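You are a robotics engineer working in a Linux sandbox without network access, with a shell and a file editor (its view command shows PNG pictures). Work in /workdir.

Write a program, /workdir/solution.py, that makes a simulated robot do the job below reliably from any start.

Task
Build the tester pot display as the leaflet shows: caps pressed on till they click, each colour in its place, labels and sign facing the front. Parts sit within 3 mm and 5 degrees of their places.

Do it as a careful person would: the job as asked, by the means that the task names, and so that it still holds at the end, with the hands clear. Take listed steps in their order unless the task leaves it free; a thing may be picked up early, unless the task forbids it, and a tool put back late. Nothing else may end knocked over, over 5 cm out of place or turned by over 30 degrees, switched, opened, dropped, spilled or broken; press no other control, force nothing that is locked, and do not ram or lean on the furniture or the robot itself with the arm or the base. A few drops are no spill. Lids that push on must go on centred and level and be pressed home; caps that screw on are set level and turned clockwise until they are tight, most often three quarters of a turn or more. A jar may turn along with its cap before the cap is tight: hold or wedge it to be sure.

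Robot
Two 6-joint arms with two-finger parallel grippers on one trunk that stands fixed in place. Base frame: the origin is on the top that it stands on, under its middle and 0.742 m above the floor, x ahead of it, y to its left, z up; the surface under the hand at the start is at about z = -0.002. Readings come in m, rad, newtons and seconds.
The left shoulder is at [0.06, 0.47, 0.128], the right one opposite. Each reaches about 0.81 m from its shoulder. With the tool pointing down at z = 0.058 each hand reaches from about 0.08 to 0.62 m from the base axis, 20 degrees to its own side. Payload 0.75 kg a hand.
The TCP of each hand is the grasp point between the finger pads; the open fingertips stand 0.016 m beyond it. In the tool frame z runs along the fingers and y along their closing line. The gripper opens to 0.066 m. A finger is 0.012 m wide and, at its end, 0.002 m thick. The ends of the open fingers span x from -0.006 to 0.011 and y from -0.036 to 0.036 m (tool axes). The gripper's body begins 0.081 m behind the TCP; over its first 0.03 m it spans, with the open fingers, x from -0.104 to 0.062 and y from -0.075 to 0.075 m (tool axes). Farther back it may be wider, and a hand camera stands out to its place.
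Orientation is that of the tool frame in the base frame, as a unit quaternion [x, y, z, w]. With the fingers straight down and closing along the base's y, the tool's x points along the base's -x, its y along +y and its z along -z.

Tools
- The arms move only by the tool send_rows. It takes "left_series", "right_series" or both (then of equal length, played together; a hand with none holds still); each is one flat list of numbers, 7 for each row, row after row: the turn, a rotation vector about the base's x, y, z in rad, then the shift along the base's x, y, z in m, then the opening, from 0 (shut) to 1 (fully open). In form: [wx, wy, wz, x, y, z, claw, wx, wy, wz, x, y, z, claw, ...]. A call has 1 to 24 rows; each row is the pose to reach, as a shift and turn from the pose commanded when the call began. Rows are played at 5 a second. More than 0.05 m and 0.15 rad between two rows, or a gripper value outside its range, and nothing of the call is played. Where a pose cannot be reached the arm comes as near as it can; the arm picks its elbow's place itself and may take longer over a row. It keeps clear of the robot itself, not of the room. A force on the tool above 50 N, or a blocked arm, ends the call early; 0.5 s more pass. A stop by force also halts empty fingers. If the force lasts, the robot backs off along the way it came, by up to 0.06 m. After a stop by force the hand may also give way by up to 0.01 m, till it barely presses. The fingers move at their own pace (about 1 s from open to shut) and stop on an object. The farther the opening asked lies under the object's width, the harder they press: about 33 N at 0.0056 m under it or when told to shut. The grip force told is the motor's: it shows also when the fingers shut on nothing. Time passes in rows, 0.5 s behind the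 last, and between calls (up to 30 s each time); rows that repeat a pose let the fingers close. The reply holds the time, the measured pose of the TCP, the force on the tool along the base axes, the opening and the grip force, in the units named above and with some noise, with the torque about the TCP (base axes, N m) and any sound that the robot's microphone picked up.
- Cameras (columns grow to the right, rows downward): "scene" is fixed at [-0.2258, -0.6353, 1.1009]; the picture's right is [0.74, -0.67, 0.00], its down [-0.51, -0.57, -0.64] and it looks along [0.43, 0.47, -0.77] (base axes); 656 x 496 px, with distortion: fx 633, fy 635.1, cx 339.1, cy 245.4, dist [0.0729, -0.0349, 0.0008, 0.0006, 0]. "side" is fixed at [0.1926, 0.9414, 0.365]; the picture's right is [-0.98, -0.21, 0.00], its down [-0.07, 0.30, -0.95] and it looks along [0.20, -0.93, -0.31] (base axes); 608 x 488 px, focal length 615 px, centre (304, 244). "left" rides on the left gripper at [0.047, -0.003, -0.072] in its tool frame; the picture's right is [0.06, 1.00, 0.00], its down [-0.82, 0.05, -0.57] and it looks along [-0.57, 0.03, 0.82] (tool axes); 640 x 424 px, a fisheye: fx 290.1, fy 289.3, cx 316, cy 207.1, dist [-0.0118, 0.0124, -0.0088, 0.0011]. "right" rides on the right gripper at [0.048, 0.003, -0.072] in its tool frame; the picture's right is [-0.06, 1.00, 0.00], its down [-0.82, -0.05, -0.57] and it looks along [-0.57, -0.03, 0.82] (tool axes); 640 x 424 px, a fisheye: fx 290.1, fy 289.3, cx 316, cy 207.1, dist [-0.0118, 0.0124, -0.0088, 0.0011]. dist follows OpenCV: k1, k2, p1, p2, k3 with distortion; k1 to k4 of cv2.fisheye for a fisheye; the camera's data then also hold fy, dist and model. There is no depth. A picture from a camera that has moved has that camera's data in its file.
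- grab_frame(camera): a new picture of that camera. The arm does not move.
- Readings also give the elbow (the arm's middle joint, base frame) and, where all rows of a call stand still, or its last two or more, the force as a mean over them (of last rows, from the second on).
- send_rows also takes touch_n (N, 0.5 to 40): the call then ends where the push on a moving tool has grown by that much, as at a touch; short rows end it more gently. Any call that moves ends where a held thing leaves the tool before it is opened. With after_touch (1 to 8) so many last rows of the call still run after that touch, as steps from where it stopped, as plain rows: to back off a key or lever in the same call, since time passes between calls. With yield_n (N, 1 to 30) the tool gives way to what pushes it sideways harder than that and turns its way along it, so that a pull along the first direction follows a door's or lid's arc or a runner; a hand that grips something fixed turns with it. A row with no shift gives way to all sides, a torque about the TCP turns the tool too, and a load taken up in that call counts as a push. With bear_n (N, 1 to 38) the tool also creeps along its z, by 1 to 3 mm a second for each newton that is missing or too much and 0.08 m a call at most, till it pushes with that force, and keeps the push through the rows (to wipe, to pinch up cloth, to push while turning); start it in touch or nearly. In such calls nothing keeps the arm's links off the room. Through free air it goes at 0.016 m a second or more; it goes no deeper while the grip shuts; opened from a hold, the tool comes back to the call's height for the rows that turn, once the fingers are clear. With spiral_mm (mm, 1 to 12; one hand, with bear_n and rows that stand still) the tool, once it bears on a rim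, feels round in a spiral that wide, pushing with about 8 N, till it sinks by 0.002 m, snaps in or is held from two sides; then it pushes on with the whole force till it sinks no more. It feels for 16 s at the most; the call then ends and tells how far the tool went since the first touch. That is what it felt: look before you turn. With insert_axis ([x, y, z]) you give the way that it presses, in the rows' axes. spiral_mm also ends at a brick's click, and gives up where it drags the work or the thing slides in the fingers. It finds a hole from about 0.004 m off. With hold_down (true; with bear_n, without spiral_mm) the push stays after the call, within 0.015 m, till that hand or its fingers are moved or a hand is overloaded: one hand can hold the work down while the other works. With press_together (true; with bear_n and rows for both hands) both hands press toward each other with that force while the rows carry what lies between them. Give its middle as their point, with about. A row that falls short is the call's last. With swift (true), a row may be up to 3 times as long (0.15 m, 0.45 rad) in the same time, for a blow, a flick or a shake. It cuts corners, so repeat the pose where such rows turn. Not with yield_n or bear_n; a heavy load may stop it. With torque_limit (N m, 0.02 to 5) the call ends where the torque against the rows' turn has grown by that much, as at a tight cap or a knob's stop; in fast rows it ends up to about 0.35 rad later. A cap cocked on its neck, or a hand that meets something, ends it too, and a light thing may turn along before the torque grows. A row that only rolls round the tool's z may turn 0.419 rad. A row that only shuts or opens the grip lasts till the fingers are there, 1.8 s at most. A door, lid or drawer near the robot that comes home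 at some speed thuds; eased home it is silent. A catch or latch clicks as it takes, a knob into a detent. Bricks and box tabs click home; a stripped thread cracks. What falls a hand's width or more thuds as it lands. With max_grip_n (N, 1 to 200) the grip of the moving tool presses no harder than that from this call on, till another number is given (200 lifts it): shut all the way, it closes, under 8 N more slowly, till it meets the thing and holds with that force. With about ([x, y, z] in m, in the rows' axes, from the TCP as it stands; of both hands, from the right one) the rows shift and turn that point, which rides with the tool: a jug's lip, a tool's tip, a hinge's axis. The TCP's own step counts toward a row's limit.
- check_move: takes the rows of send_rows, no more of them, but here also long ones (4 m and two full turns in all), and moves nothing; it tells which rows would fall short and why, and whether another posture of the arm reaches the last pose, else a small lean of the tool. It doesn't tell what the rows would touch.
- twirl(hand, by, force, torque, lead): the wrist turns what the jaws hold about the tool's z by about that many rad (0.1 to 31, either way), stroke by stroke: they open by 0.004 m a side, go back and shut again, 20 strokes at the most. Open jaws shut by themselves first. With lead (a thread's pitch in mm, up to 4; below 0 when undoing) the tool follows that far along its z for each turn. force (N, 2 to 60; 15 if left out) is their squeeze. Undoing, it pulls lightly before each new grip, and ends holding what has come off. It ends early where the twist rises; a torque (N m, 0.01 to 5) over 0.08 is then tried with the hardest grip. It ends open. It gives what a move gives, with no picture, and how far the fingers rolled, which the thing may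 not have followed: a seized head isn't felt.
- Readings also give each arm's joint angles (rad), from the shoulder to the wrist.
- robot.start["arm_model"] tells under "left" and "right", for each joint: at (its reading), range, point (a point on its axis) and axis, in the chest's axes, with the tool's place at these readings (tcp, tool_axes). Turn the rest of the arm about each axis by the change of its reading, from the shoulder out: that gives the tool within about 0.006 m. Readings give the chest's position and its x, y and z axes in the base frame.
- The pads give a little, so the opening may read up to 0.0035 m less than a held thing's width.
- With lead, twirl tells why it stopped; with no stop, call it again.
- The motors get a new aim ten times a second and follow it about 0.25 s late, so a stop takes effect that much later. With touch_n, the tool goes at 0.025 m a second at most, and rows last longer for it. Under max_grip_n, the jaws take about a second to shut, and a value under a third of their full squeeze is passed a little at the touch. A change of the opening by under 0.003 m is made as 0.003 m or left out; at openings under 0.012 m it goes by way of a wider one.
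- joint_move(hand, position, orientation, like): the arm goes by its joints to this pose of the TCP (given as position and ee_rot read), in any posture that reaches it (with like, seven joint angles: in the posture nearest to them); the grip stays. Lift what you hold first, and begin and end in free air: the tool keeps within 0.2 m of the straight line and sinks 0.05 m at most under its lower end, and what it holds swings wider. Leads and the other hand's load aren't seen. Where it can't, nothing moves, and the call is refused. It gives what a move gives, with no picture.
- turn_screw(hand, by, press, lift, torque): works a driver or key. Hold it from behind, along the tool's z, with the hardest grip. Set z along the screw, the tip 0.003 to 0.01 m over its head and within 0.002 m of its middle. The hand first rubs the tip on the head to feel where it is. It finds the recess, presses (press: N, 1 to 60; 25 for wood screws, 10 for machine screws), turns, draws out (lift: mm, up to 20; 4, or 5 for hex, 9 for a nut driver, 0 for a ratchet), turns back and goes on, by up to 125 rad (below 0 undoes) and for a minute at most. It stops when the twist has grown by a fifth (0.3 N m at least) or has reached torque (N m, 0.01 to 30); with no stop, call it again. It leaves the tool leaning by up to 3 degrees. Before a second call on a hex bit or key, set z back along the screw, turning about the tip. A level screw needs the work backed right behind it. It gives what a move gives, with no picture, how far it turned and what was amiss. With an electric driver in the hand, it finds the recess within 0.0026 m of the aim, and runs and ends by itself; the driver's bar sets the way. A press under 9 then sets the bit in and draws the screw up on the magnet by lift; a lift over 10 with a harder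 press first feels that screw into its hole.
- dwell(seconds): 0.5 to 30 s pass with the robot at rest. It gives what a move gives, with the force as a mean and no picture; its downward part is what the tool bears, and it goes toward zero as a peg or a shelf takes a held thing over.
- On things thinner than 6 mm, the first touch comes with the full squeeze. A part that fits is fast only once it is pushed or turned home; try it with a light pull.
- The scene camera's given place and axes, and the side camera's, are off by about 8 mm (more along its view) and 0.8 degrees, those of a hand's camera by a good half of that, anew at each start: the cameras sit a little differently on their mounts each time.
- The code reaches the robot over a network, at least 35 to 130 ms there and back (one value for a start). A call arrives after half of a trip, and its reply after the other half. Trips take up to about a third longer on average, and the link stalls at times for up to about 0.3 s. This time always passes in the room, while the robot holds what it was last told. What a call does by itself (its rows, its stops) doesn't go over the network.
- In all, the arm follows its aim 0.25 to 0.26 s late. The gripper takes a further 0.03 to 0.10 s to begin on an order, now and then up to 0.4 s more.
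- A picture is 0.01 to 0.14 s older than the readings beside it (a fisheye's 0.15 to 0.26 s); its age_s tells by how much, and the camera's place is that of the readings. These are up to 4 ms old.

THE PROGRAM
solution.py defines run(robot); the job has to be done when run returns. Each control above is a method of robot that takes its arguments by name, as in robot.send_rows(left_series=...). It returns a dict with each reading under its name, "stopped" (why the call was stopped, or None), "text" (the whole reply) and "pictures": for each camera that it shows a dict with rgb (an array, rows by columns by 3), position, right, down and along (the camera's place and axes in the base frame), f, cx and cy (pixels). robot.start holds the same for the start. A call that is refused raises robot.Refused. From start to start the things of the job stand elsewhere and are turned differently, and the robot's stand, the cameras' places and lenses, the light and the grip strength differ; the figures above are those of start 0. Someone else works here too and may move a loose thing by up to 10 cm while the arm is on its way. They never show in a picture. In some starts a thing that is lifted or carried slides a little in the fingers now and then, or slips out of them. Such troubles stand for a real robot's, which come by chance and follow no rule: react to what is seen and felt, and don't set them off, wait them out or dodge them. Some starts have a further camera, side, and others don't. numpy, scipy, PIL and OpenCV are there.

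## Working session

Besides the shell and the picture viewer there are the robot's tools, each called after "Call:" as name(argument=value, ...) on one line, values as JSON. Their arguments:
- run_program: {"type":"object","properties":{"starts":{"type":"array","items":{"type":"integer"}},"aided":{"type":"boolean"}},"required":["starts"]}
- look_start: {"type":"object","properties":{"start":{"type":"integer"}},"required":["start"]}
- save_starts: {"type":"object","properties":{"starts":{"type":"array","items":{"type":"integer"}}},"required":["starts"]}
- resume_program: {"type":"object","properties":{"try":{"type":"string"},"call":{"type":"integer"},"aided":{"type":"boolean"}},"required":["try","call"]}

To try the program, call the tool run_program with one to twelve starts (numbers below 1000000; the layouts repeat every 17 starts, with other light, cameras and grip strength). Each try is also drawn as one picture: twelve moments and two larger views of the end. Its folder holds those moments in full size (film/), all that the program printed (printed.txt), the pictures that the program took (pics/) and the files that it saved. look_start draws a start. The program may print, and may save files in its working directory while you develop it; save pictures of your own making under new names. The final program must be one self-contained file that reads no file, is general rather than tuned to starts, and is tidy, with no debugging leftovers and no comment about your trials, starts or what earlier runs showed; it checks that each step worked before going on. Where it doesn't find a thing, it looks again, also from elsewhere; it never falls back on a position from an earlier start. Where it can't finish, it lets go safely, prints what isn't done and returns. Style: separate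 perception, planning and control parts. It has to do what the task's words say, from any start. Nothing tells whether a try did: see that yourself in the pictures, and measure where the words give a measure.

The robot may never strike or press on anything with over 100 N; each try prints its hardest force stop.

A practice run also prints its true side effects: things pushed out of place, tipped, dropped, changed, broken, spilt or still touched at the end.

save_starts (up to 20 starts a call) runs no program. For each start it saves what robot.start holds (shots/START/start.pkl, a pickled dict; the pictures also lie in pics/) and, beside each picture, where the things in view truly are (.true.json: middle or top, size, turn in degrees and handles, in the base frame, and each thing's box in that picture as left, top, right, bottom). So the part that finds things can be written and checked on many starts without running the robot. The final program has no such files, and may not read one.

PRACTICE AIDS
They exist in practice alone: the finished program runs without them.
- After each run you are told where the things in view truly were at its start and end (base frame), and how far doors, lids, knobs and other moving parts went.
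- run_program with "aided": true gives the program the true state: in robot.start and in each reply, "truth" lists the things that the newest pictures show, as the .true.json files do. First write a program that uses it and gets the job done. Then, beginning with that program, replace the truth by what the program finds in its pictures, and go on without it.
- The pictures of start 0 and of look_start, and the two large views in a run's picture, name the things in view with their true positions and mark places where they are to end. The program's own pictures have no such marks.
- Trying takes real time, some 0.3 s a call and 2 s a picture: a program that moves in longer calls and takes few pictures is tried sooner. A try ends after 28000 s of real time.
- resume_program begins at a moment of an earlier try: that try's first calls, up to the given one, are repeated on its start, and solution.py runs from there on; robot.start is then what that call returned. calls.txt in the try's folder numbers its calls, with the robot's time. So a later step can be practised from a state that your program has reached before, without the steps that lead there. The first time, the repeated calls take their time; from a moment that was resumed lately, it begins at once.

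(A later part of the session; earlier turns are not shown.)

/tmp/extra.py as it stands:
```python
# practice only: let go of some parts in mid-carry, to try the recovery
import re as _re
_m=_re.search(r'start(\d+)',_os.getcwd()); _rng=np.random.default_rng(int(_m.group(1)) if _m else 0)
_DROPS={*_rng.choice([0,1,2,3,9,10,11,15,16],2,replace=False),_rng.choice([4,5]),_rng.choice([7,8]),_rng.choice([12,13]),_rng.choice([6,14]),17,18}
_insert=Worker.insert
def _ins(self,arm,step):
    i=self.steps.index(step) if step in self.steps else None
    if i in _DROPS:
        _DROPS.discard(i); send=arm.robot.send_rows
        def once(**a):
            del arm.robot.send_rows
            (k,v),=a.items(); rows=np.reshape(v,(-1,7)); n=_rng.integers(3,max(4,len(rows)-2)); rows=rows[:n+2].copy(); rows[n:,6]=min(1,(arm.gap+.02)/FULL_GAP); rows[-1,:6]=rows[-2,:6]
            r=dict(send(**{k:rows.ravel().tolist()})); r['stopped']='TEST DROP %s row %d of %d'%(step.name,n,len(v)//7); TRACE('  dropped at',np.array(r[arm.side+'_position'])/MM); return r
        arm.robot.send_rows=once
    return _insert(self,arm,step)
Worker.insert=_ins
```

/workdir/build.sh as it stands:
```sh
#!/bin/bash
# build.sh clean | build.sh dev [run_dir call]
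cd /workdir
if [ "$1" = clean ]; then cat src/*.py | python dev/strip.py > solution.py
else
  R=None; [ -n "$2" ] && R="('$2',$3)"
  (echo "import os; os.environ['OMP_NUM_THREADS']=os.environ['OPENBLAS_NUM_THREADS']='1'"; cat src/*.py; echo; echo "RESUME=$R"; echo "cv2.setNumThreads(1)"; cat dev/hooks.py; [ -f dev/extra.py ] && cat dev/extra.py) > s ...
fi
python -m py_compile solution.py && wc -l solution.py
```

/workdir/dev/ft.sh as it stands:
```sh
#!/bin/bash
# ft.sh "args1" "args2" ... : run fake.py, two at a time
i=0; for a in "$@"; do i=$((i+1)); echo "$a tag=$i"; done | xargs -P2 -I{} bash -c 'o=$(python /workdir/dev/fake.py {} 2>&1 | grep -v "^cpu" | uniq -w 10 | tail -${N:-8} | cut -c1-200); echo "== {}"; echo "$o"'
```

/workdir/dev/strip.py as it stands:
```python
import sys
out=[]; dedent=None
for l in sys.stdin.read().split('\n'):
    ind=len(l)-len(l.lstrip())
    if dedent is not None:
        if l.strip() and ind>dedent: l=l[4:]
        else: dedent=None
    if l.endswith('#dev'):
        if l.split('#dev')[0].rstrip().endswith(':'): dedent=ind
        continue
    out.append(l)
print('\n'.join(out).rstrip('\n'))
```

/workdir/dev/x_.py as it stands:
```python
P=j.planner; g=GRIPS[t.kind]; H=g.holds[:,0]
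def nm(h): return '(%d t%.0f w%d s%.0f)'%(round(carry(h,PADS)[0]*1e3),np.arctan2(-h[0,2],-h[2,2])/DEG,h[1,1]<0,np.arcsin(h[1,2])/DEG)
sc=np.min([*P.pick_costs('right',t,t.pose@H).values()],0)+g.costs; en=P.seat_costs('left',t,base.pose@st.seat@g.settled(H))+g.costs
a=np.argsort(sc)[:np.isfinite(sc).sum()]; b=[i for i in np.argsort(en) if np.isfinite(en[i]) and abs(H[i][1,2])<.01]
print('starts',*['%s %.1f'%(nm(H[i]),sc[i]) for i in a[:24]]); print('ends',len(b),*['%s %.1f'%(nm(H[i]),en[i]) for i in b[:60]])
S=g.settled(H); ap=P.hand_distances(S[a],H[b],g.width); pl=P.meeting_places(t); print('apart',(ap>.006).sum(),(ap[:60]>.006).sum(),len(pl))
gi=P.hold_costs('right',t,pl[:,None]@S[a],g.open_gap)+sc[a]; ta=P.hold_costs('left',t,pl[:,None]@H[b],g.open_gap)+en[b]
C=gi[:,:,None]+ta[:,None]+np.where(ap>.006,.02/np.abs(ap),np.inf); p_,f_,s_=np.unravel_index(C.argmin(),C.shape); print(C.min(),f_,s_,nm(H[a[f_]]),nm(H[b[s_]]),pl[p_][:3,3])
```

```bash
cd /workdir && cat src/70_worker.py
```

```text
# ======================================================================================
# Control: looking, picking and placing
# ======================================================================================

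class Worker:
    """The skills of the two arms. One arm works at a time, while the other waits at its home posture."""

    PROBES = ((0, 0), (0, 0), (0, 1), (0, -1), (1, 0), (-1, 0), (0, 1.8), (0, -1.8))

    def __init__(self, robot):
        self.arms = {side: Arm(robot, side) for side in OTHER_SIDE}
        self.scene = Scene()
        self.planner = Planner(self.scene, self.arms)
        self.spotter_error = np.eye(4)

    def other(self, arm):
        return self.arms[OTHER_SIDE[arm.side]]

    def look(self, arm):
        other = self.other(arm)
        return arm.look(arm_solids(other.linkage, other.joints))

    # ---- moving

    def travel(self, arm, joints, gap=None):
        self.park(self.other(arm))
        self.go(arm, joints, gap)

    def go(self, arm, joints, gap=None):
        vias = self.planner.path(arm.side, joints, max(arm.gap, gap or 0))
        arm.opening = arm.opening if gap is None else gap / FULL_GAP
        arm.follow(vias)
        if gap is not None and abs(arm.gap - gap) > 3 * MM:
            arm.set_gap(gap)

    def park(self, arm):
        if not arm.parked:
            self.go(arm, arm.home)
            arm.parked = True

    def back_off(self, arm):
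        arm.line_to(arm.tool @ shift(z=-Planner.BACK_OFF))

    def inspect(self, points, distance, normals=None, count=1, without=(), earlier=()):
        """Pictures of some points, from different directions."""
        views = list(earlier)
        for _ in range(count):
            side, joints = self.planner.viewpoint(points, distance, normals, views, without)
            self.travel(self.arms[side], joints, FULL_GAP)
            views.append(self.look(self.arms[side]))
        return views

    # ---- picking

    def track(self, arm, thing, span):
        fit, _ = self.scene.resight(thing, [self.look(arm)], span)
        score = _  #dev
        TRACE("  track", thing.name, "score %.2f" % score, DBG[-1], "moved", to_twist(invert(thing.pose) @ fit.pose) / UNITS)  #dev
        if fit.support < 0.42:
            raise Missing(thing)
        thing.pose = fit.pose

    def take_hold(self, arm, thing, hold):
        """From right behind a hold, go in and close the fingers; where that fails, come back."""
        gap = arm.gap
        self.track(arm, thing, 12 * MM)
        try:
            arm.line_to(thing.pose @ hold @ shift(z=-4 * MM))
            self.track(arm, thing, 4 * MM)
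            for _ in range(3):
                arm.creep(thing.pose @ hold, PADS[None])
                if np.linalg.norm(carry(arm.tool, PADS) - carry(thing.pose @ hold, PADS)) < 1.3 * MM:
                    break
            arm.set_gap(0)
            TRACE("  gap %.1f" % (arm.gap / MM), "hold off", to_twist(invert(hold) @ invert(thing.pose) @ arm.tool) / UNITS)  #dev
            if not arm.grips(thing):
                raise Missing(thing)
        except Setback:
            arm.set_gap(gap)
            self.back_off(arm)
            raise
        strayed = to_twist(invert(thing.pose @ hold @ shift(*PADS)) @ arm.tool @ shift(*PADS))
        strayed *= [1, 0, 1, 0.5, 1, 1 if thing.kind.period == 0 else 0.5]
        arm.held, arm.hold = thing, GRIPS[thing.kind].settled(hold @ shift(*PADS) @ from_twist(strayed) @ shift(*-PADS))
        thing.held, thing.seat = True, None

    def pick(self, arm, thing, hold):
        behind = arm.linkage.solve(thing.pose @ hold @ shift(z=-Planner.BACK_OFF))
        self.travel(arm, behind, self.planner.opening(arm.side, thing, hold))
        self.take_hold(arm, thing, hold)
        thing.origin = thing.pose
        arm.line_to(shift(z=Planner.RISE) @ arm.tool)

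    def shove(self, thing):
        """Push a thing into the open with the shut fingertips; it then has to be looked for."""
        side, start, end = self.planner.shoving(thing)
        TRACE("SHOVE", thing.name, side, start[:3, 3] / MM, end[:3, 3] / MM)  #dev
        arm = self.arms[side]
        self.travel(arm, arm.linkage.solve(start @ shift(z=-Planner.BACK_OFF)), 0.0)
        arm.line_to(start, 0.04)
        arm.line_to(end, 0.025)
        self.back_off(arm)
        thing.pose = end @ invert(start) @ thing.pose
        self.scene.lose(thing)

    def watch(self, arm):
        """Pictures of a held thing: by its own hand's camera, and by the other's if that stands by."""
        views = [self.look(each) for each in (arm, self.other(arm)) if each is arm or not each.parked]
        if not arm.grips(arm.held):
            raise Setback(f"the {arm.held.name} has left the fingers")
        return views

    def check_hold(self, arm, views):
        """See how the held thing sits in the fingers."""
        for view in views[1:]:
            view.pose = self.spotter_error @ view.pose
        arm.held.pose = self.scene.sight_held(arm.held, GRIPS[arm.held.kind].settled(arm.hold), *views)
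        arm.hold = invert(arm.held.pose) @ views[0].tool

    def hand_over(self, giver, place, hold):
        thing, taker = giver.held, self.other(giver)
        self.travel(giver, giver.linkage.solve(place @ giver.hold))
        self.check_hold(giver, self.watch(giver))
        behind = taker.linkage.solve(thing.pose @ hold @ shift(z=-Planner.BACK_OFF))
        self.go(taker, behind, GRIPS[thing.kind].open_gap)
        self.take_hold(taker, thing, hold)
        giver.held = None
        giver.set_gap(GRIPS[thing.kind].open_gap)
        self.back_off(giver)

    # ---- placing

    def post_spotter(self, seat):
        """The hand that holds the sign sees it edge on, so the other hand's camera watches from the front."""
        points = carry(seat, lattice((-75, -45, 45, 75), [-12], (-10, 30, 70)))
        with suppress(Setback):
            side, joints = self.planner.viewpoint(points, 0.19, np.tile(-seat[:3, 1], (len(points), 1)))
            self.go(self.arms[side], joints, FULL_GAP)

    def aim_at(self, arm, step):
        """Where the seat is, as the camera that rides with the held part sees it."""
        views = self.watch(arm)
        seats = [self.scene.sight_seat(step, [view], arm.held.solids) for view in views]
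        self.spotter_error = seats[0] @ invert(seats[-1])
        self.check_hold(arm, views)
        return seats[0]

    def insert(self, arm, step):
        """Set the held part into its seat and let go; gives which of the seat's like poses it took."""
        def above(height):
            return step.way_in(seat, step.depth + height, arm.linkage.shoulder) @ way_round @ arm.hold

        seat = self.scene.base.pose @ step.seat
        way_round = invert(seat) @ self.planner.placing(arm.side, arm.held, arm.hold, seat @ step.rest)
        self.travel(arm, arm.linkage.solve(above(25 * MM)))
        if step.support == "arch":
            self.post_spotter(seat)
        seat = self.aim_at(arm, step)
        for x, y in np.array(self.PROBES) * step.play:
            arm.line_to(above(10 * MM), 0.04)
            seat = self.aim_at(arm, step)
            if self.lower(arm, step, seat @ shift(x, y), way_round) or step.support == "table":
                self.let_go(arm)
                return step.seat @ way_round
            arm.line_to(shift(z=16 * MM) @ arm.tool, 0.04)
        raise Setback(f"the {step.name} does not go into its place")

    def lower(self, arm, step, seat, way_round):
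        """Go down in short strokes, pushing a little harder where the part stalls; tells whether it went in."""
        def height():
            return carry(invert(seat) @ arm.held.pose @ invert(way_round), step.feet)[:, 2]

        def stroke(level, free):
            hold = way_round @ arm.hold
            here, there = (step.way_in(seat, each, arm.linkage.shoulder) @ hold for each in (height().mean(), level))
            arm.creep(there, carry(invert(hold), step.feet), free, here)
            TRACE("  lower", carry(invert(seat) @ arm.held.pose @ invert(way_round), step.feet) / MM - step.feet / MM, arm.force[2:])  #dev

        for clearance in (6 * MM, 2.5 * MM):
            stroke(step.depth + clearance, True)
        stalls = 0
        while height().mean() > 0.8 * MM and stalls < step.pushes:
            before = height().mean()
            stroke(max(before - 3.5 * MM, -MM) - stalls * 2 * MM, False)
            stalls += before - height().mean() < 1.3 * MM
            if stalls and height().mean() < 2.5 * MM:
                break
        self.check_hold(arm, self.watch(arm))
        TRACE("  height", height() / MM)  #dev
        return height().max() < step.drop

    def let_go(self, arm):
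        thing = arm.held
        arm.relax()
        arm.held, thing.held = None, False
        arm.set_gap(GRIPS[thing.kind].narrow_gap)
        self.back_off(arm)

    def set_down(self, arm, place):
        thing, base = arm.held, self.scene.base.pose
        spot = shift(*place[:2, 3], self.scene.table) @ turn(2, heading(place))
        depth = 0.0 if place[2, 3] - self.scene.table < 2.5 * MM or lean(place) > 6 * DEG else SOCKET_DEPTH
        step = Step(thing.name, thing.kind, invert(base) @ spot, "table", depth, invert(spot) @ place)
        thing.pose = rolled_level(thing.kind, base @ self.insert(arm, step))

    def put_down(self, arm):
        """Lower the held thing right where it is until something bears it, and let go."""
        while carry(arm.held.pose, arm.held.kind.skin)[:, 2].min() > self.scene.table + MM:
            height = arm.tool[2, 3]
            arm.creep(shift(z=-5 * MM) @ arm.tool, PADS[None], free=False)
            if height - arm.tool[2, 3] < 1.5 * MM:
                break
        self.let_go(arm)

    def press_cap(self, cap):
        """Press on a cap with the shut fingertips, until it clicks."""
        side, hold, tip = self.planner.pressing(cap)
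        arm = self.arms[side]
        self.travel(arm, arm.linkage.solve(shift(z=25 * MM) @ cap.pose @ hold), 0.0)
        pose = self.scene.sight_seated([cap], [self.look(arm)])[0][0]
        arm.line_to(shift(z=10 * MM) @ pose @ hold)
        for height in (7 * MM, 4 * MM, 0.5 * MM):
            arm.creep(shift(z=height) @ pose @ hold, tip[None], free=height > 2 * MM)
        cap.checked = arm.bear_down(tip, carry(pose @ hold, tip), 38)
        arm.line_to(shift(z=Planner.RISE) @ arm.tool)
```

```bash
cd /workdir && sed -n 380,409p runs/faker112/trace.txt | cut -c1-200; echo; sed -n 392,418p runs/faker115/trace.txt | cut -c1-200; ls runs/faker112/pics | tail -40 | head -20
```

```text
879 1009s STEP arch left 0.0   tilt 0
885 1021s   track arch score 0.52 (0.94 0.77 0.18) moved [-0.2 -0.4 0.0 0.0 -0.0 -0.0]
889 1024s   track arch score 0.52 (0.95 0.76 0.18) moved [-0.3 -0.1 0.0 0.0 -0.1 0.0]
891 1026s   gap 17.5 hold off [-0.4 -0.3 -0.1 0.0 0.2 -0.1]
897 1035s   display 0.78 148 [1.6 0.4 0.1 0.1 0.3 -0.2] [0.6 0.4 0.8]
897 1035s   support 0.81 24 [0.4 0.2 0.0 -0.0 -0.0 0.1]
897 1035s   held 0.93 0.93 126 [-0.3 -0.1 0.0 -0.0 -0.0 0.0] [-0.4 -0.1 0.0 -0.0 -0.0 0.0] 
901 1038s   display 0.75 149 [1.2 -0.3 -0.5 -0.1 0.4 -0.1] [0.5 0.4 0.8]
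901 1038s   support 0.80 21 [0.9 0.3 0.1 -0.0 -0.0 0.2]
901 1038s   held 0.94 0.94 126 [-0.0 -0.0 0.0 -0.0 0.0 -0.0] [-0.1 -0.0 0.0 -0.0 0.0 -0.0] 
902 1039s   lower [-0.5 -0.1 22.2 -0.5 0.1 22.3] [0.0]
903 1040s   lower [-0.5 -0.2 18.6 -0.5 0.0 18.7] [0.0]
904 1041s   lower [-0.4 -0.3 15.1 -0.4 -0.1 15.2] [0.0]
905 1041s   lower [-0.7 -0.3 11.8 -0.7 -0.0 11.9] [0.0]
906 1042s   lower [-0.3 -0.4 8.5 -0.3 0.1 8.6] [0.0]
907 1043s   lower [-0.4 -0.4 5.5 -0.4 -0.1 5.4] [0.0]
908 1044s   lower [-0.3 -0.3 1.8 -0.3 -0.1 1.7] [0.0]
909 1045s   lower [0.0 -0.2 -1.4 0.0 -0.0 -1.1] [0.0]
911 1045s   held 0.94 0.93 126 [-0.0 -0.0 -0.0 0.0 0.0 -0.0] [-0.0 -0.0 -0.0 0.0 0.0 -0.0] 
911 1045s   height [-1.3 -1.2]
917 1051s   display 0.47 334 [0.4 0.5 0.7 0.1 0.4 0.2] [0.5 0.3 0.5]
917 1051s   misfit arch 0.08 143 [0.6 -0.1 0.9 1.0 0.2 0.4] 2.7
925 1060s   display 0.45 1065 [-1.1 0.4 0.1 0.0 -0.1 0.1] [0.3 0.3 0.2]
925 1060s   misfit arch 0.11 512 [2.0 -1.9 -1.9 0.2 -0.7 0.6] 4.5
925 1060s SETBACK the arch is not where it was
927 1061s snapshot cpu 89
940 1078s   traces arch 0.51 [248.1 101.6 -7.0] 1 0.41 [247.2 106.1 -2.4] 0 0.39 [224.9 96.7 -6.9] 1
955 1104s   traces arch 0.46 [267.5 106.6 -7.5] 0 0.39 [249.6 110.6 -0.5] 1 0.31 [234.4 184.4 78.7] 94
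971 1131s   traces arch 0.60 [248.2 102.8 -7.3] 0 0.43 [272.6 107.6 -7.6] 0 0.36 [244.6 107.5 3.3] 5
971 1131s SETBACK no way was found to take the arch to its place

910 1059s STEP arch left 0.0   tilt 0
916 1070s   track arch score 0.52 (0.94 0.77 0.18) moved [0.1 -0.4 0.0 0.0 -0.0 -0.0]
920 1073s   track arch score 0.52 (0.94 0.76 0.18) moved [-0.1 -0.2 -0.0 -0.0 0.0 0.0]
922 1075s   gap 17.5 hold off [0.2 0.1 0.3 -0.0 -0.0 -0.0]
929 1086s   display 0.78 149 [1.8 0.2 0.3 0.1 0.3 -0.3] [0.6 0.4 0.8]
929 1086s   support 0.81 24 [0.4 0.1 0.0 -0.0 -0.0 0.1]
929 1086s   held 0.93 0.93 126 [0.1 -0.2 0.1 -0.0 -0.2 -0.0] [0.1 -0.2 0.2 -0.1 -0.2 -0.0] 
933 1089s   display 0.76 148 [1.3 -0.3 -0.3 -0.1 0.4 -0.1] [0.6 0.4 0.8]
933 1089s   support 0.81 22 [0.9 0.2 0.1 -0.0 -0.0 0.2]
933 1089s   held 0.94 0.94 126 [0.1 -0.0 -0.0 0.0 -0.0 -0.0] [0.1 -0.0 -0.0 0.0 -0.0 -0.0] 
934 1090s   lower [-0.0 0.2 22.2 -0.0 0.5 22.8] [0.0]
935 1091s   lower [-0.0 0.3 18.5 -0.0 0.6 19.1] [0.0]
936 1092s   lower [0.1 0.1 15.0 0.1 0.4 15.6] [0.0]
937 1092s   lower [0.1 -0.1 11.7 0.1 0.3 12.3] [0.0]
938 1093s   lower [-0.1 0.1 8.5 -0.1 0.4 9.1] [0.0]
939 1094s   lower [0.3 0.1 4.6 0.3 0.4 5.2] [0.0]
940 1095s   lower [0.3 0.2 0.6 0.3 0.6 1.2] [0.0]
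941 1096s   lower [0.3 0.2 -1.5 0.3 0.6 -0.9] [0.0]
943 1096s   held 0.94 0.94 126 [0.0 0.0 0.0 -0.0 -0.0 -0.0] [0.0 -0.0 0.0 -0.0 -0.0 0.0] 
943 1096s   height [-1.4 -0.9]
949 1102s   display 0.47 328 [0.2 0.3 0.3 0.1 0.3 0.2] [0.5 0.3 0.5]
949 1102s   misfit arch 0.06 143 [-0.0 -0.1 -0.3 0.4 -0.3 0.1] 1.3
957 1110s   display 0.42 878 [-0.2 0.1 -0.1 -0.0 0.3 0.1] [0.3 0.2 0.3]
957 1110s   misfit arch 0.12 448 [2.1 -0.1 -0.9 -0.6 -0.9 2.4] 4.8
957 1110s SETBACK the arch is not where it was
959 1112s snapshot cpu 86
972 1130s   traces arch 0.34 [364.1 111.3 -6.1] 1 0.30 [336.8 119.2 -5.1] 1 0.28 [355.7 113.4 -3.2] 1
872_right.json
872_right.png
876_right.json
876_right.png
880_right.json
880_right.png
886_left.json
886_left.png
890_left.json
890_left.png
898_left.json
898_left.png
902_left.json
902_left.png
912_left.json
912_left.png
918_left.json
918_left.png
922_left.json
922_left.png
```

```bash
cd /workdir && cat dev/fake.py | cut -c1-220
```

```text
"""Offline stand-in: python fake.py LAYOUT [skip=N] [stop=N] [drop:name:rest] [move:name] [base:N] [slide:name] [spin:name]"""
import sys,os,json,pickle,time
os.environ['OMP_NUM_THREADS']=os.environ['OPENBLAS_NUM_THREADS']='1'
s=int(sys.argv[1]); OPT=dict(a.split('=') for a in sys.argv[2:] if '=' in a); TR=[a.replace('_',' ').split(':') for a in sys.argv[2:] if ':' in a]
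d='/workdir/runs/fake%s'%OPT.get('tag',''); os.system(f'rm -rf {d}'); os.makedirs(d+'/pics'); os.chdir(d)
exec(compile(open(os.environ.get('SOL','/workdir/solution.py')).read(),os.environ.get('SOL','/workdir/solution.py'),'exec'))
K={k.name:k for k in [BASE,POT,CAP,ARCH,SIGN,RACK,CUP,LEAFLET,*POSTS.values(),*SHELVES.values()]}
rng=np.random.default_rng(int(OPT.get('seed',0)))
c=pickle.load(open(f'/workdir/data/scene{s}.pkl','rb')); TAB=c['table']; ST=pickle.load(open(f'/workdir/shots/{s}/start.pkl','rb'))
def flat(k,p): return p if k=='leaflet' else shift(*p[:2,3],TAB+Scene.RAISED.get(K[k],0))@turn(2,heading(p))
W=[Thing(K[k],flat(k,p),n) for k,p,n,f in c['things'] if k=='leaflet' or lean(p)<.3]; base=W[0]; STEPS=leaflet_steps()
for t in pickle.load(open(f'/workdir/data/survey{s}.pkl','rb'))['start']['truth']:
    m=next(v for v in t.values() if isinstance(v,list) and len(v)==3)
    if t['name']=='short post' and all(np.hypot(*(w.pose[:2,3]-m[:2]))>.02 for w in W): W.append(Thing(K['short post'],shift(*m[:2],TAB) if not t['tilt'] else shift(.2566,-.3736,TAB+.0214)@turn(2,1.9)@turn(1,71*DEG)@shif
if 'rand' in OPT:
    rng=np.random.default_rng(int(OPT['rand'])); L=next(w.pose for w in W if w.kind is LEAFLET)
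    G=shift(rng.uniform(.525,.59),rng.uniform(-.145,.12))@turn(2,(rng.uniform(-9,9)-90)*DEG); M=G@invert(shift(*L[:2,3])@turn(2,heading(L)))
    for w in W: w.pose=M@w.pose@turn(2,rng.uniform(0,7)*(w.kind is POT))
    c['clutter']['poses']=M@c['clutter']['poses']; c['bare']=c['bare']@M[:2,:2].T+M[:2,3]
    for w in W:
        if w.kind in(LEAFLET,CUP,RACK,ARCH,POSTS['long post']): continue
        O=sum((o.solids for o in W if o is not w),sum((Scene.STANDS[t.kind].at(t.pose) for t in W if t.kind in Scene.STANDS and t is not w),robot_solids(TAB)))
        for i in range(300):
            p=shift(*rng.normal(0,.015+i*1e-4,2))@w.pose@turn(2,rng.normal(0,10*DEG)+np.pi*(w is base)*rng.integers(2))
            if O.distance(carry(p,w.kind.skin)).min()>.022: w.pose=p; break
    print('leaflet',np.round(G[:2,3],2),round(heading(G)/DEG),'base',np.round(base.pose[:2,3],2),round(heading(base.pose)/DEG))
FIX=sum((Scene.STANDS[t.kind].at(t.pose) for t in W if t.kind in Scene.STANDS),Solids())
def paint(t,p):
    k=t.kind; col=np.tile(PAINTS.get(t.name,k.colours[0]),(len(p),1)); x,y,z=p.T; top=z>k.height-3e-4
    def hole(cx,cy,r,f): col[top&(np.hypot(x-cx,y-cy)<r)]*=f
    if k is POT: col[(np.abs(np.arctan2(x,-y))<LABEL_ANGLE)&(z>.009)&(z<.036)]=CREAM
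    if k is BASE:
        for a in row_of(4): hole(a,FRONT_ROW,RECESS_RADIUS,.7)
        for (a,b),g in itertools.product((SHORT_SOCKET,LONG_SOCKET),(-1,1)): hole(a*g,b,SOCKET_RADIUS,.3)
    if 'shelf' in k.name:
        n=3 if 'long' in k.name else 2
        for a in row_of(n): hole(a,0,RECESS_RADIUS,.8)
        for g in(-1,1): col[np.hypot(x-g*(.105 if n==3 else .073),y)<.0055]*=.5
    if k is RACK:
        for a in RACK_HOLES: hole(a,0,.0116,.5)
    if k is ARCH: col[top&(np.abs(y)<.0026)&(np.abs(x)<.077)]*=.3
    if k is SIGN:
        for a,q in zip(SWATCHES,PAINTS.values()): col[(y<-.0019)&(np.abs(x-a)<.0068)&(z>.0175)&(z<.0345)]=q
    return col
def render(lens,C):
    R=(lens.rays@C[:3,:3].T.astype(np.float32)).reshape(-1,3); e=C[:3,3]
    D=np.where(R[:,2]<-1e-3,(TAB-e[2])/np.minimum(R[:,2],-1e-3),9.); im=np.where((D<2)[:,None],np.float32([.82,.62,.52]),np.float32([.6,.6,.5]))
    for t in W+[None]:
        S=t.solids if t else FIX
        for P,h,dr in zip(S.poses,S.halves,S.drums):
            v=P[:3,3]-e; n=np.linalg.norm(v); r=np.linalg.norm(h)
            I=np.flatnonzero(R@np.float32(v/n)>np.sqrt(1-(r/n)**2)) if r<n else np.arange(len(R))
            o=-v@P[:3,:3]; u=R[I]@P[:3,:3]+1e-9; a,b=(-h-o)/u,(h-o)/u; lo,hi=np.minimum(a,b),np.maximum(a,b)
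            if dr:
                A=(u[:,:2]**2).sum(1); Bq=u[:,:2]@o[:2]; q=Bq**2-A*(o[:2]@o[:2]-h[0]**2); q=np.sign(q)*np.sqrt(np.abs(q)); lo[:,0]=(-Bq-q)/A; hi[:,0]=(-Bq+q)/A; lo[:,1]=-9; hi[:,1]=9
            T=lo.max(1); ok=(T<hi.min(1))&(T>0)&(T<D[I]); I,T,u,ax=I[ok],T[ok],u[ok],lo[ok].argmax(1); p=o+T[:,None]*u
            N=np.eye(3)[ax]*np.sign(p)
            if dr: N[ax==0]=unit(p[ax==0]*[1,1,0])
            sh=.72+.28*(N@P[:3,:3].T)@[.25,.15,.95]; D[I]=T
            im[I]=sh[:,None]*(paint(t,carry(invert(t.pose)@P,p)) if t else [.85,.72,.45])
    im=cv2.GaussianBlur(im.reshape(lens.rays.shape)*215,(0,0),.8); return np.uint8(np.clip(im,0,255))
class Robot:
    class Refused(Exception): pass
    def __init__(r):
        r.t=0; r.n=0; r.A={}; r.masks={}; r.worst=0
        for h in('left','right'):
            L=Linkage(h); q=L.solve(tool_reading(ST,h)); r.A[h]=dict(L=L,q=q,aim=q.copy(),gap=.066,held=None,lens=Lens(ST['pictures'][h]),M=invert(tool_reading(ST,h))@pose_of(ST['pictures'][h]))
        r.start=dict(r.read(),pictures=ST['pictures'])
    def read(r,stopped=None,heard=None):
        o=dict(clock=r.t,stopped=stopped,text='heard: snap' if heard else '',heard=heard); r.n+=1
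        for h,a in r.A.items():
            T=a['L'].tool(a['q']); o.update({h+'_position':T[:3,3].round(4),h+'_ee_rot':Rotation.from_matrix(T[:3,:3]).as_quat().round(3),h+'_finger_gap':a['gap'],h+'_contact_force':[0,0,0]})
        return o
    def trouble(r,what,name):
        t=next((t for t in TR if t[0]==what and t[1]==name),None)
        if t: TR.remove(t); print('   !!',t)
        return t
    def free(r,t,pose,c,rad):
        O=sum((w.solids for w in W if w is not t and not (t is base and w.seat is not None)),FIX+robot_solids(TAB))
        for i in range(3000):
            p=shift(*(c+rad*(1+i/1500)*unit(rng.normal(size=2))*rng.uniform(.3,1)-carry(pose,t.kind.middle)[:2]))@pose
            if O.distance(carry(p,t.kind.skin)).min()>.006: return p
        return t.pose
    def go(r,h,aim):
        a=r.A[h]; L=a['L']; g=L.weight_torques(aim); mid=np.array([0,4+3.6*g[1],1.7*g[2],17*g[3],1+5*g[4],0])/1e3; half=np.array([2.8,10+1.6*abs(g[1]),2.3*abs(g[2]),1.9,3.3,2.8])/1e3
        a['aim']=aim; a['q']=np.clip(a['q'],aim+mid-half,aim+mid+half)+rng.normal(0,3e-4,6); T=L.tool(a['q']); t=a['held']; r.t+=.2
        if t: t.pose=T@a['rel']
        for w in W:
            if np.linalg.norm(w.middle-T[:3,3])<.35 and not w.held:
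                cs,rs=hand_balls(a['gap']); dd=min(w.solids.distance(carry(T,finger_points(a['gap']))).min(),(w.solids.distance(carry(T,cs))-rs).min())
                if dd<-.002 and not(w.kind is CAP and a['gap']<.001): print('   !! HIT',r.n,h,w.name,round(dd*1e3,1))
                if np.linalg.norm(w.middle-T[:3,3])<.09 and r.trouble('move',w.name): w.pose=r.free(w,w.pose@turn(2,rng.normal(0,.4)),w.middle[:2],.1)
        if t and np.linalg.norm(T[:3,3]-a['at'])>.1:
            if r.trouble('slide',t.name): a['rel']=shift(.002,0,.003)@turn(1,.1)@a['rel']
            if r.trouble('spin',t.name): a['rel']=a['rel']@turn(2,.15)
            if r.trouble('base',t.name):
                base.pose=r.free(base,base.pose@turn(2,rng.normal(0,.15)),base.middle[:2],.08)
                for w in W:
                    if w.seat is not None: w.pose=base.pose@w.seat
            if k:=r.trouble('drop',t.name):
                t.pose=r.free(t,shift(z=TAB)@turn(2,rng.uniform(0,7))@t.kind.rests[int(k[2])],T[:2,3],.06); t.held=False; a['held']=None; a['gap']=0.; return 'the held thing left the tool'
    def grip(r,h,g):
        a=r.A[h]; T=a['L'].tool(a['q']); t=a['held']
        if t and g>a['gap']+.002:
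            a['held']=None; a['gap']=g
            if all(b['held'] is not t for b in r.A.values()):
                t.held=False; st=min((x for x in STEPS if x.kind is t.kind),key=lambda x:np.linalg.norm((base.pose@x.seat-t.pose)[:3,3])); e=invert(base.pose@st.seat)@t.pose
                if np.linalg.norm(e[:3,3])<.004: t.seat=st.seat@turn(2,heading(e) if t.kind.period==0 else np.round(heading(e)/np.pi)*np.pi); t.pose=base.pose@t.seat
                else:
                    print('   released',t.name,'at',t.pose[:3,3]*1e3,'lean %.0f'%(lean(t.pose)/DEG))
                    if t.upright: t.pose=shift(*t.pose[:2,3],TAB)@turn(2,heading(t.pose))
        elif not t:
            for w in W:
                if w.kind in GRIPS and g<a['gap']:
                    ys=np.arange(-33,33.1,.25)*1e-3; ins=w.solids.distance(carry(T,np.c_[0*ys+.003,ys,0*ys+.011]))<=0
                    if ins.any() and np.ptp(ys[ins])>g and np.ptp(ys[ins])<a['gap']+.001:
                        a.update(held=w,gap=np.ptp(ys[ins])-.001,rel=shift(y=-ys[ins].mean())@invert(T)@w.pose,at=T[:3,3]); w.held=True; w.seat=None; return
            a['gap']=g
    def send_rows(r,**k):
        h='left' if 'left_series' in k else 'right'; rows=np.reshape(k[h+'_series'],(-1,7)); a=r.A[h]; O=a['L'].tool(a['aim']); last=O
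        assert 1<=len(rows)<=24 and np.isfinite(rows).all()
        for w in rows:
            T=make_pose(Rotation.from_rotvec(w[:3]).as_matrix()@O[:3,:3],O[:3,3]+w[3:6]); e=to_twist(invert(last)@T); last=T
            assert np.linalg.norm(e[:3])<=.05 and np.linalg.norm(e[3:])<=.15 and 0<=w[6]<=1,e
            st=r.go(h,a['L'].solve(T))
            if st: a['aim']=a['q']; return r.read(st)
            r.grip(h,w[6]*.066)
        r.t+=.6; return r.read()
    def joint_move(r,hand,position,orientation,like):
        a=r.A[hand]; st=r.go(hand,a['L'].solve(make_pose(Rotation.from_quat(orientation).as_matrix(),position))); r.t+=.6; heard=None
        for w in W:
            if w.kind is CAP and a['gap']<.001 and w.checked and w.solids.distance(carry(a['L'].tool(a['q']),finger_points(0))).min()<-.003: heard='snap'; w.checked=False
        return r.read(st,heard)
    def dwell(r,seconds): r.t+=seconds; return r.read()
    def grab_frame(r,camera):
        a=r.A[camera]; C=a['L'].tool(a['q'])@a['M']; im=render(a['lens'],C); key=camera,round(a['gap'],4); r.n+=1
        if key not in r.masks: r.masks[key]=np.any([a['lens'].covered(carry(invert(a['M']),x),0) for x in finger_hulls(a['gap'])],0)
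        im[r.masks[key]]=30
        if r.n<205: im[:14,280:360]=215
        P=dict({k:v for k,v in ST['pictures'][camera].items() if k in('f','fy','cx','cy','dist')},position=C[:3,3].tolist(),right=C[:3,0].tolist(),down=C[:3,1].tolist(),along=C[:3,2].tolist())
        json.dump(P,open('pics/%03d_%s.json'%(r.n,camera),'w'),default=list); cv2.imwrite('pics/%03d_%s.png'%(r.n,camera),im[...,::-1])
        return dict(pictures={camera:dict(P,rgb=im)},text='')
_survey=Job.survey
def survey(j):
    if 'skip' not in OPT: j.steps=j.steps[:int(OPT.get('stop',99))]; j.reviewed='stop' in OPT; return _survey(j)
    for a in j.arms.values(): a.relax(); j.leave(a); a.eye.white[:]=215; a.eye.table=np.array([.82,.62,.52])
    sc=j.scene; sc.set_base(base.pose.copy()); sc.fixtures+=FIX; sc.clutter=Solids(**c['clutter']); sc.bare_spots=c['bare']
    for w in W[1:]: sc.things.append(Thing(w.kind,w.pose.copy(),w.name,w.kind is POT))
    sc.fence_in(sc.of(LEAFLET))
    for st in j.steps[:int(OPT['skip'])]:
        i=next(i for i,w in enumerate(W) if w.name==st.name and w.seat is None)
        for t in(W[i],sc.things[i]): t.seat=st.seat; t.pose=base.pose@st.seat
        j.placed[st]=sc.things[i]
    j.steps=j.steps[:int(OPT.get('stop',99))]; j.reviewed='stop' in OPT
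Job.survey=survey
R=Robot()
if 'plan' in OPT:
    OPT['skip']=0; j=Job(R); j.survey(); out=[]; t0=time.time()
    for st in j.steps:
        t=j.part_for(st)
        try:
            p=j.planner.transfer(t,base.pose@st.seat)
            if p is None: raise Setback()
            h=p.hold if p.other_hold is None else p.other_hold
            if p.cost>float(OPT['plan']): out.append('%s %s %.1f %s%.0f'%(st.name,p.side[0],p.cost,'' if p.stage is None else 'STAGE ' if p.other_hold is None else 'AIR ',np.arctan2(-h[2,0],-h[2,2])/DEG)+' slant %.0f at 
        except Setback as e: out.append('%s NOWAY %s'%(st.name,np.round(t.middle[:2]*1e3)))
        if 'why' in OPT and t.name==OPT['why']:
            P=j.planner; g=GRIPS[t.kind]; print(heading(t.pose)/DEG,'near',sorted((round(o.solids.distance(carry(t.pose,t.kind.skin)).min()/MM),o.name) for o in j.scene.things if o is not t)[:3],invert(G)@np.r_[t.middle,
            for side in j.arms:
                T=(t.pose@g.holds).reshape(-1,4,4); q,cc=P.strain(side,T); ok=np.isfinite(cc); up=np.isfinite(P.strain(side,shift(z=P.RISE)@T)[1]); bk=np.isfinite(P.strain(side,T@shift(z=-P.BACK_OFF))[1])
                cl=P.clearance(side,q[ok],g.narrow_gap,P.obstacles(side,t)) if ok.any() else np.zeros(1)
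                print(side,'reach',ok.sum(),(ok&up).sum(),(ok&up&bk).sum(),'best clearance',np.sort(cl)[-3:]/MM,'starts',np.isfinite(P.hold_costs(side,t,T,g.narrow_gap)).sum(),'ends',np.isfinite(P.seat_costs(side,t,base.
        if 'x' in OPT and t.name==OPT['x']: exec(open('/workdir/dev/x_.py').read())
        t.seat=st.seat; t.pose=base.pose@st.seat
    print('%.0fs'%(time.time()-t0),' | '.join(out)); sys.exit()
run(R)
print('t %.0f calls %d seated %d/19'%(R.t,R.n,sum(w.seat is not None for w in W)),'labels',np.round([heading(w.seat)/DEG for w in W if w.kind is POT and w.seat is not None],1),'held',[a['held'].name for a in R.A.values()
```

```bash
cd /workdir && pkill -f xargs; pkill -f fake.py; sleep 1; pkill -f fake.py; rm -rf runs/faker*; cp -r src backup/src_ctx11; ./build.sh dev && N=5 dev/ft.sh "15 rand=100" "2 rand=104" "6 rand=108" "7 rand=109"
```

```text
2939 solution.py
== 2 rand=104 tag=2
leaflet [0.6 0.0] -95 base [0.4 0.1] 179
Setback: the cap has not clicked.
The display is built.
t 1236 calls 1058 seated 19/19 labels [-0.2  0.5 -0.4 -0.6  0.2  0.1  0.0 -0.2 -0.2] held []
== 15 rand=100 tag=1
leaflet [0.6 0.0] -94 base [0.4 0.0] 89
   released short post at [408.0 135.6   0.1] lean 1
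Setback: the cap has not clicked.
The display is built.
t 1291 calls 1124 seated 18/19 labels [ 0.0  0.3  0.2 -0.4  0.2  0.1  0.0 -0.4  0.0] held []
== 6 rand=108 tag=3
leaflet [0.6 0.0] -97 base [0.4 0.0] -100
The display is built.
t 1184 calls 1017 seated 19/19 labels [ 0.3  0.6  0.3 -0.2 -0.0  0.2 -0.6 -0.2 -0.3] held []
== 7 rand=109 tag=4
leaflet [0.6 0.1] -85 base [0.2 0.1] 14
   released short shelf at [ 139.6 -121.0  -10.0] lean 0
The display is built.
t 1226 calls 1046 seated 19/19 labels [ 0.2  0.0  0.3  0.1 -0.1 -0.3  0.6 -0.0  0.1] held []
```

```bash
cd /workdir && ./build.sh clean && awk 'length>120' solution.py | wc -l; grep -n "TRACE\|DBG\|SNAPSHOT\|RESTORE\|#dev\|open(\|pickle\|truth" solution.py | head; python -m pyflakes solution.py 2>&1 | head; sed -n 1,40p solution.py; cp solution.py backup/clean_ctx12a.py
```

```text
2842 solution.py
0
python3.13: No module named pyflakes
"""Build the tester pot display with two arms and their hand cameras.

The hand cameras first tour the table. Their pictures serve to calibrate both arms on the display's base, and to
find each part by fitting its edges. The parts are then placed in the leaflet's order, guided by the camera of the
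hand that holds them. Each step is checked before the next begins; a part that has gone astray is looked for anew.

The file runs: geometry, the shapes of the kit, perception, planning, control.
Lengths are in metres, angles in radians, and a pose is a 4 x 4 matrix in the robot's base frame.
"""
import itertools
from collections import Counter
from contextlib import suppress
from dataclasses import dataclass, field, replace

import cv2
import numpy as np
from scipy.optimize import least_squares, linear_sum_assignment
from scipy.spatial.distance import cdist
from scipy.spatial.transform import Rotation

MM = 0.001
DEG = np.pi / 180
UP = np.array([0.0, 0.0, 1.0])


class Setback(Exception):
    """A step did not work out; the caller may look again and try another way."""


# ======================================================================================
# Geometry
# ======================================================================================

def shift(x=0.0, y=0.0, z=0.0):
    x, y, z = np.broadcast_arrays(x, y, z)
    pose = np.tile(np.eye(4), x.shape + (1, 1))
    pose[..., 0, 3], pose[..., 1, 3], pose[..., 2, 3] = x, y, z
    return pose
```

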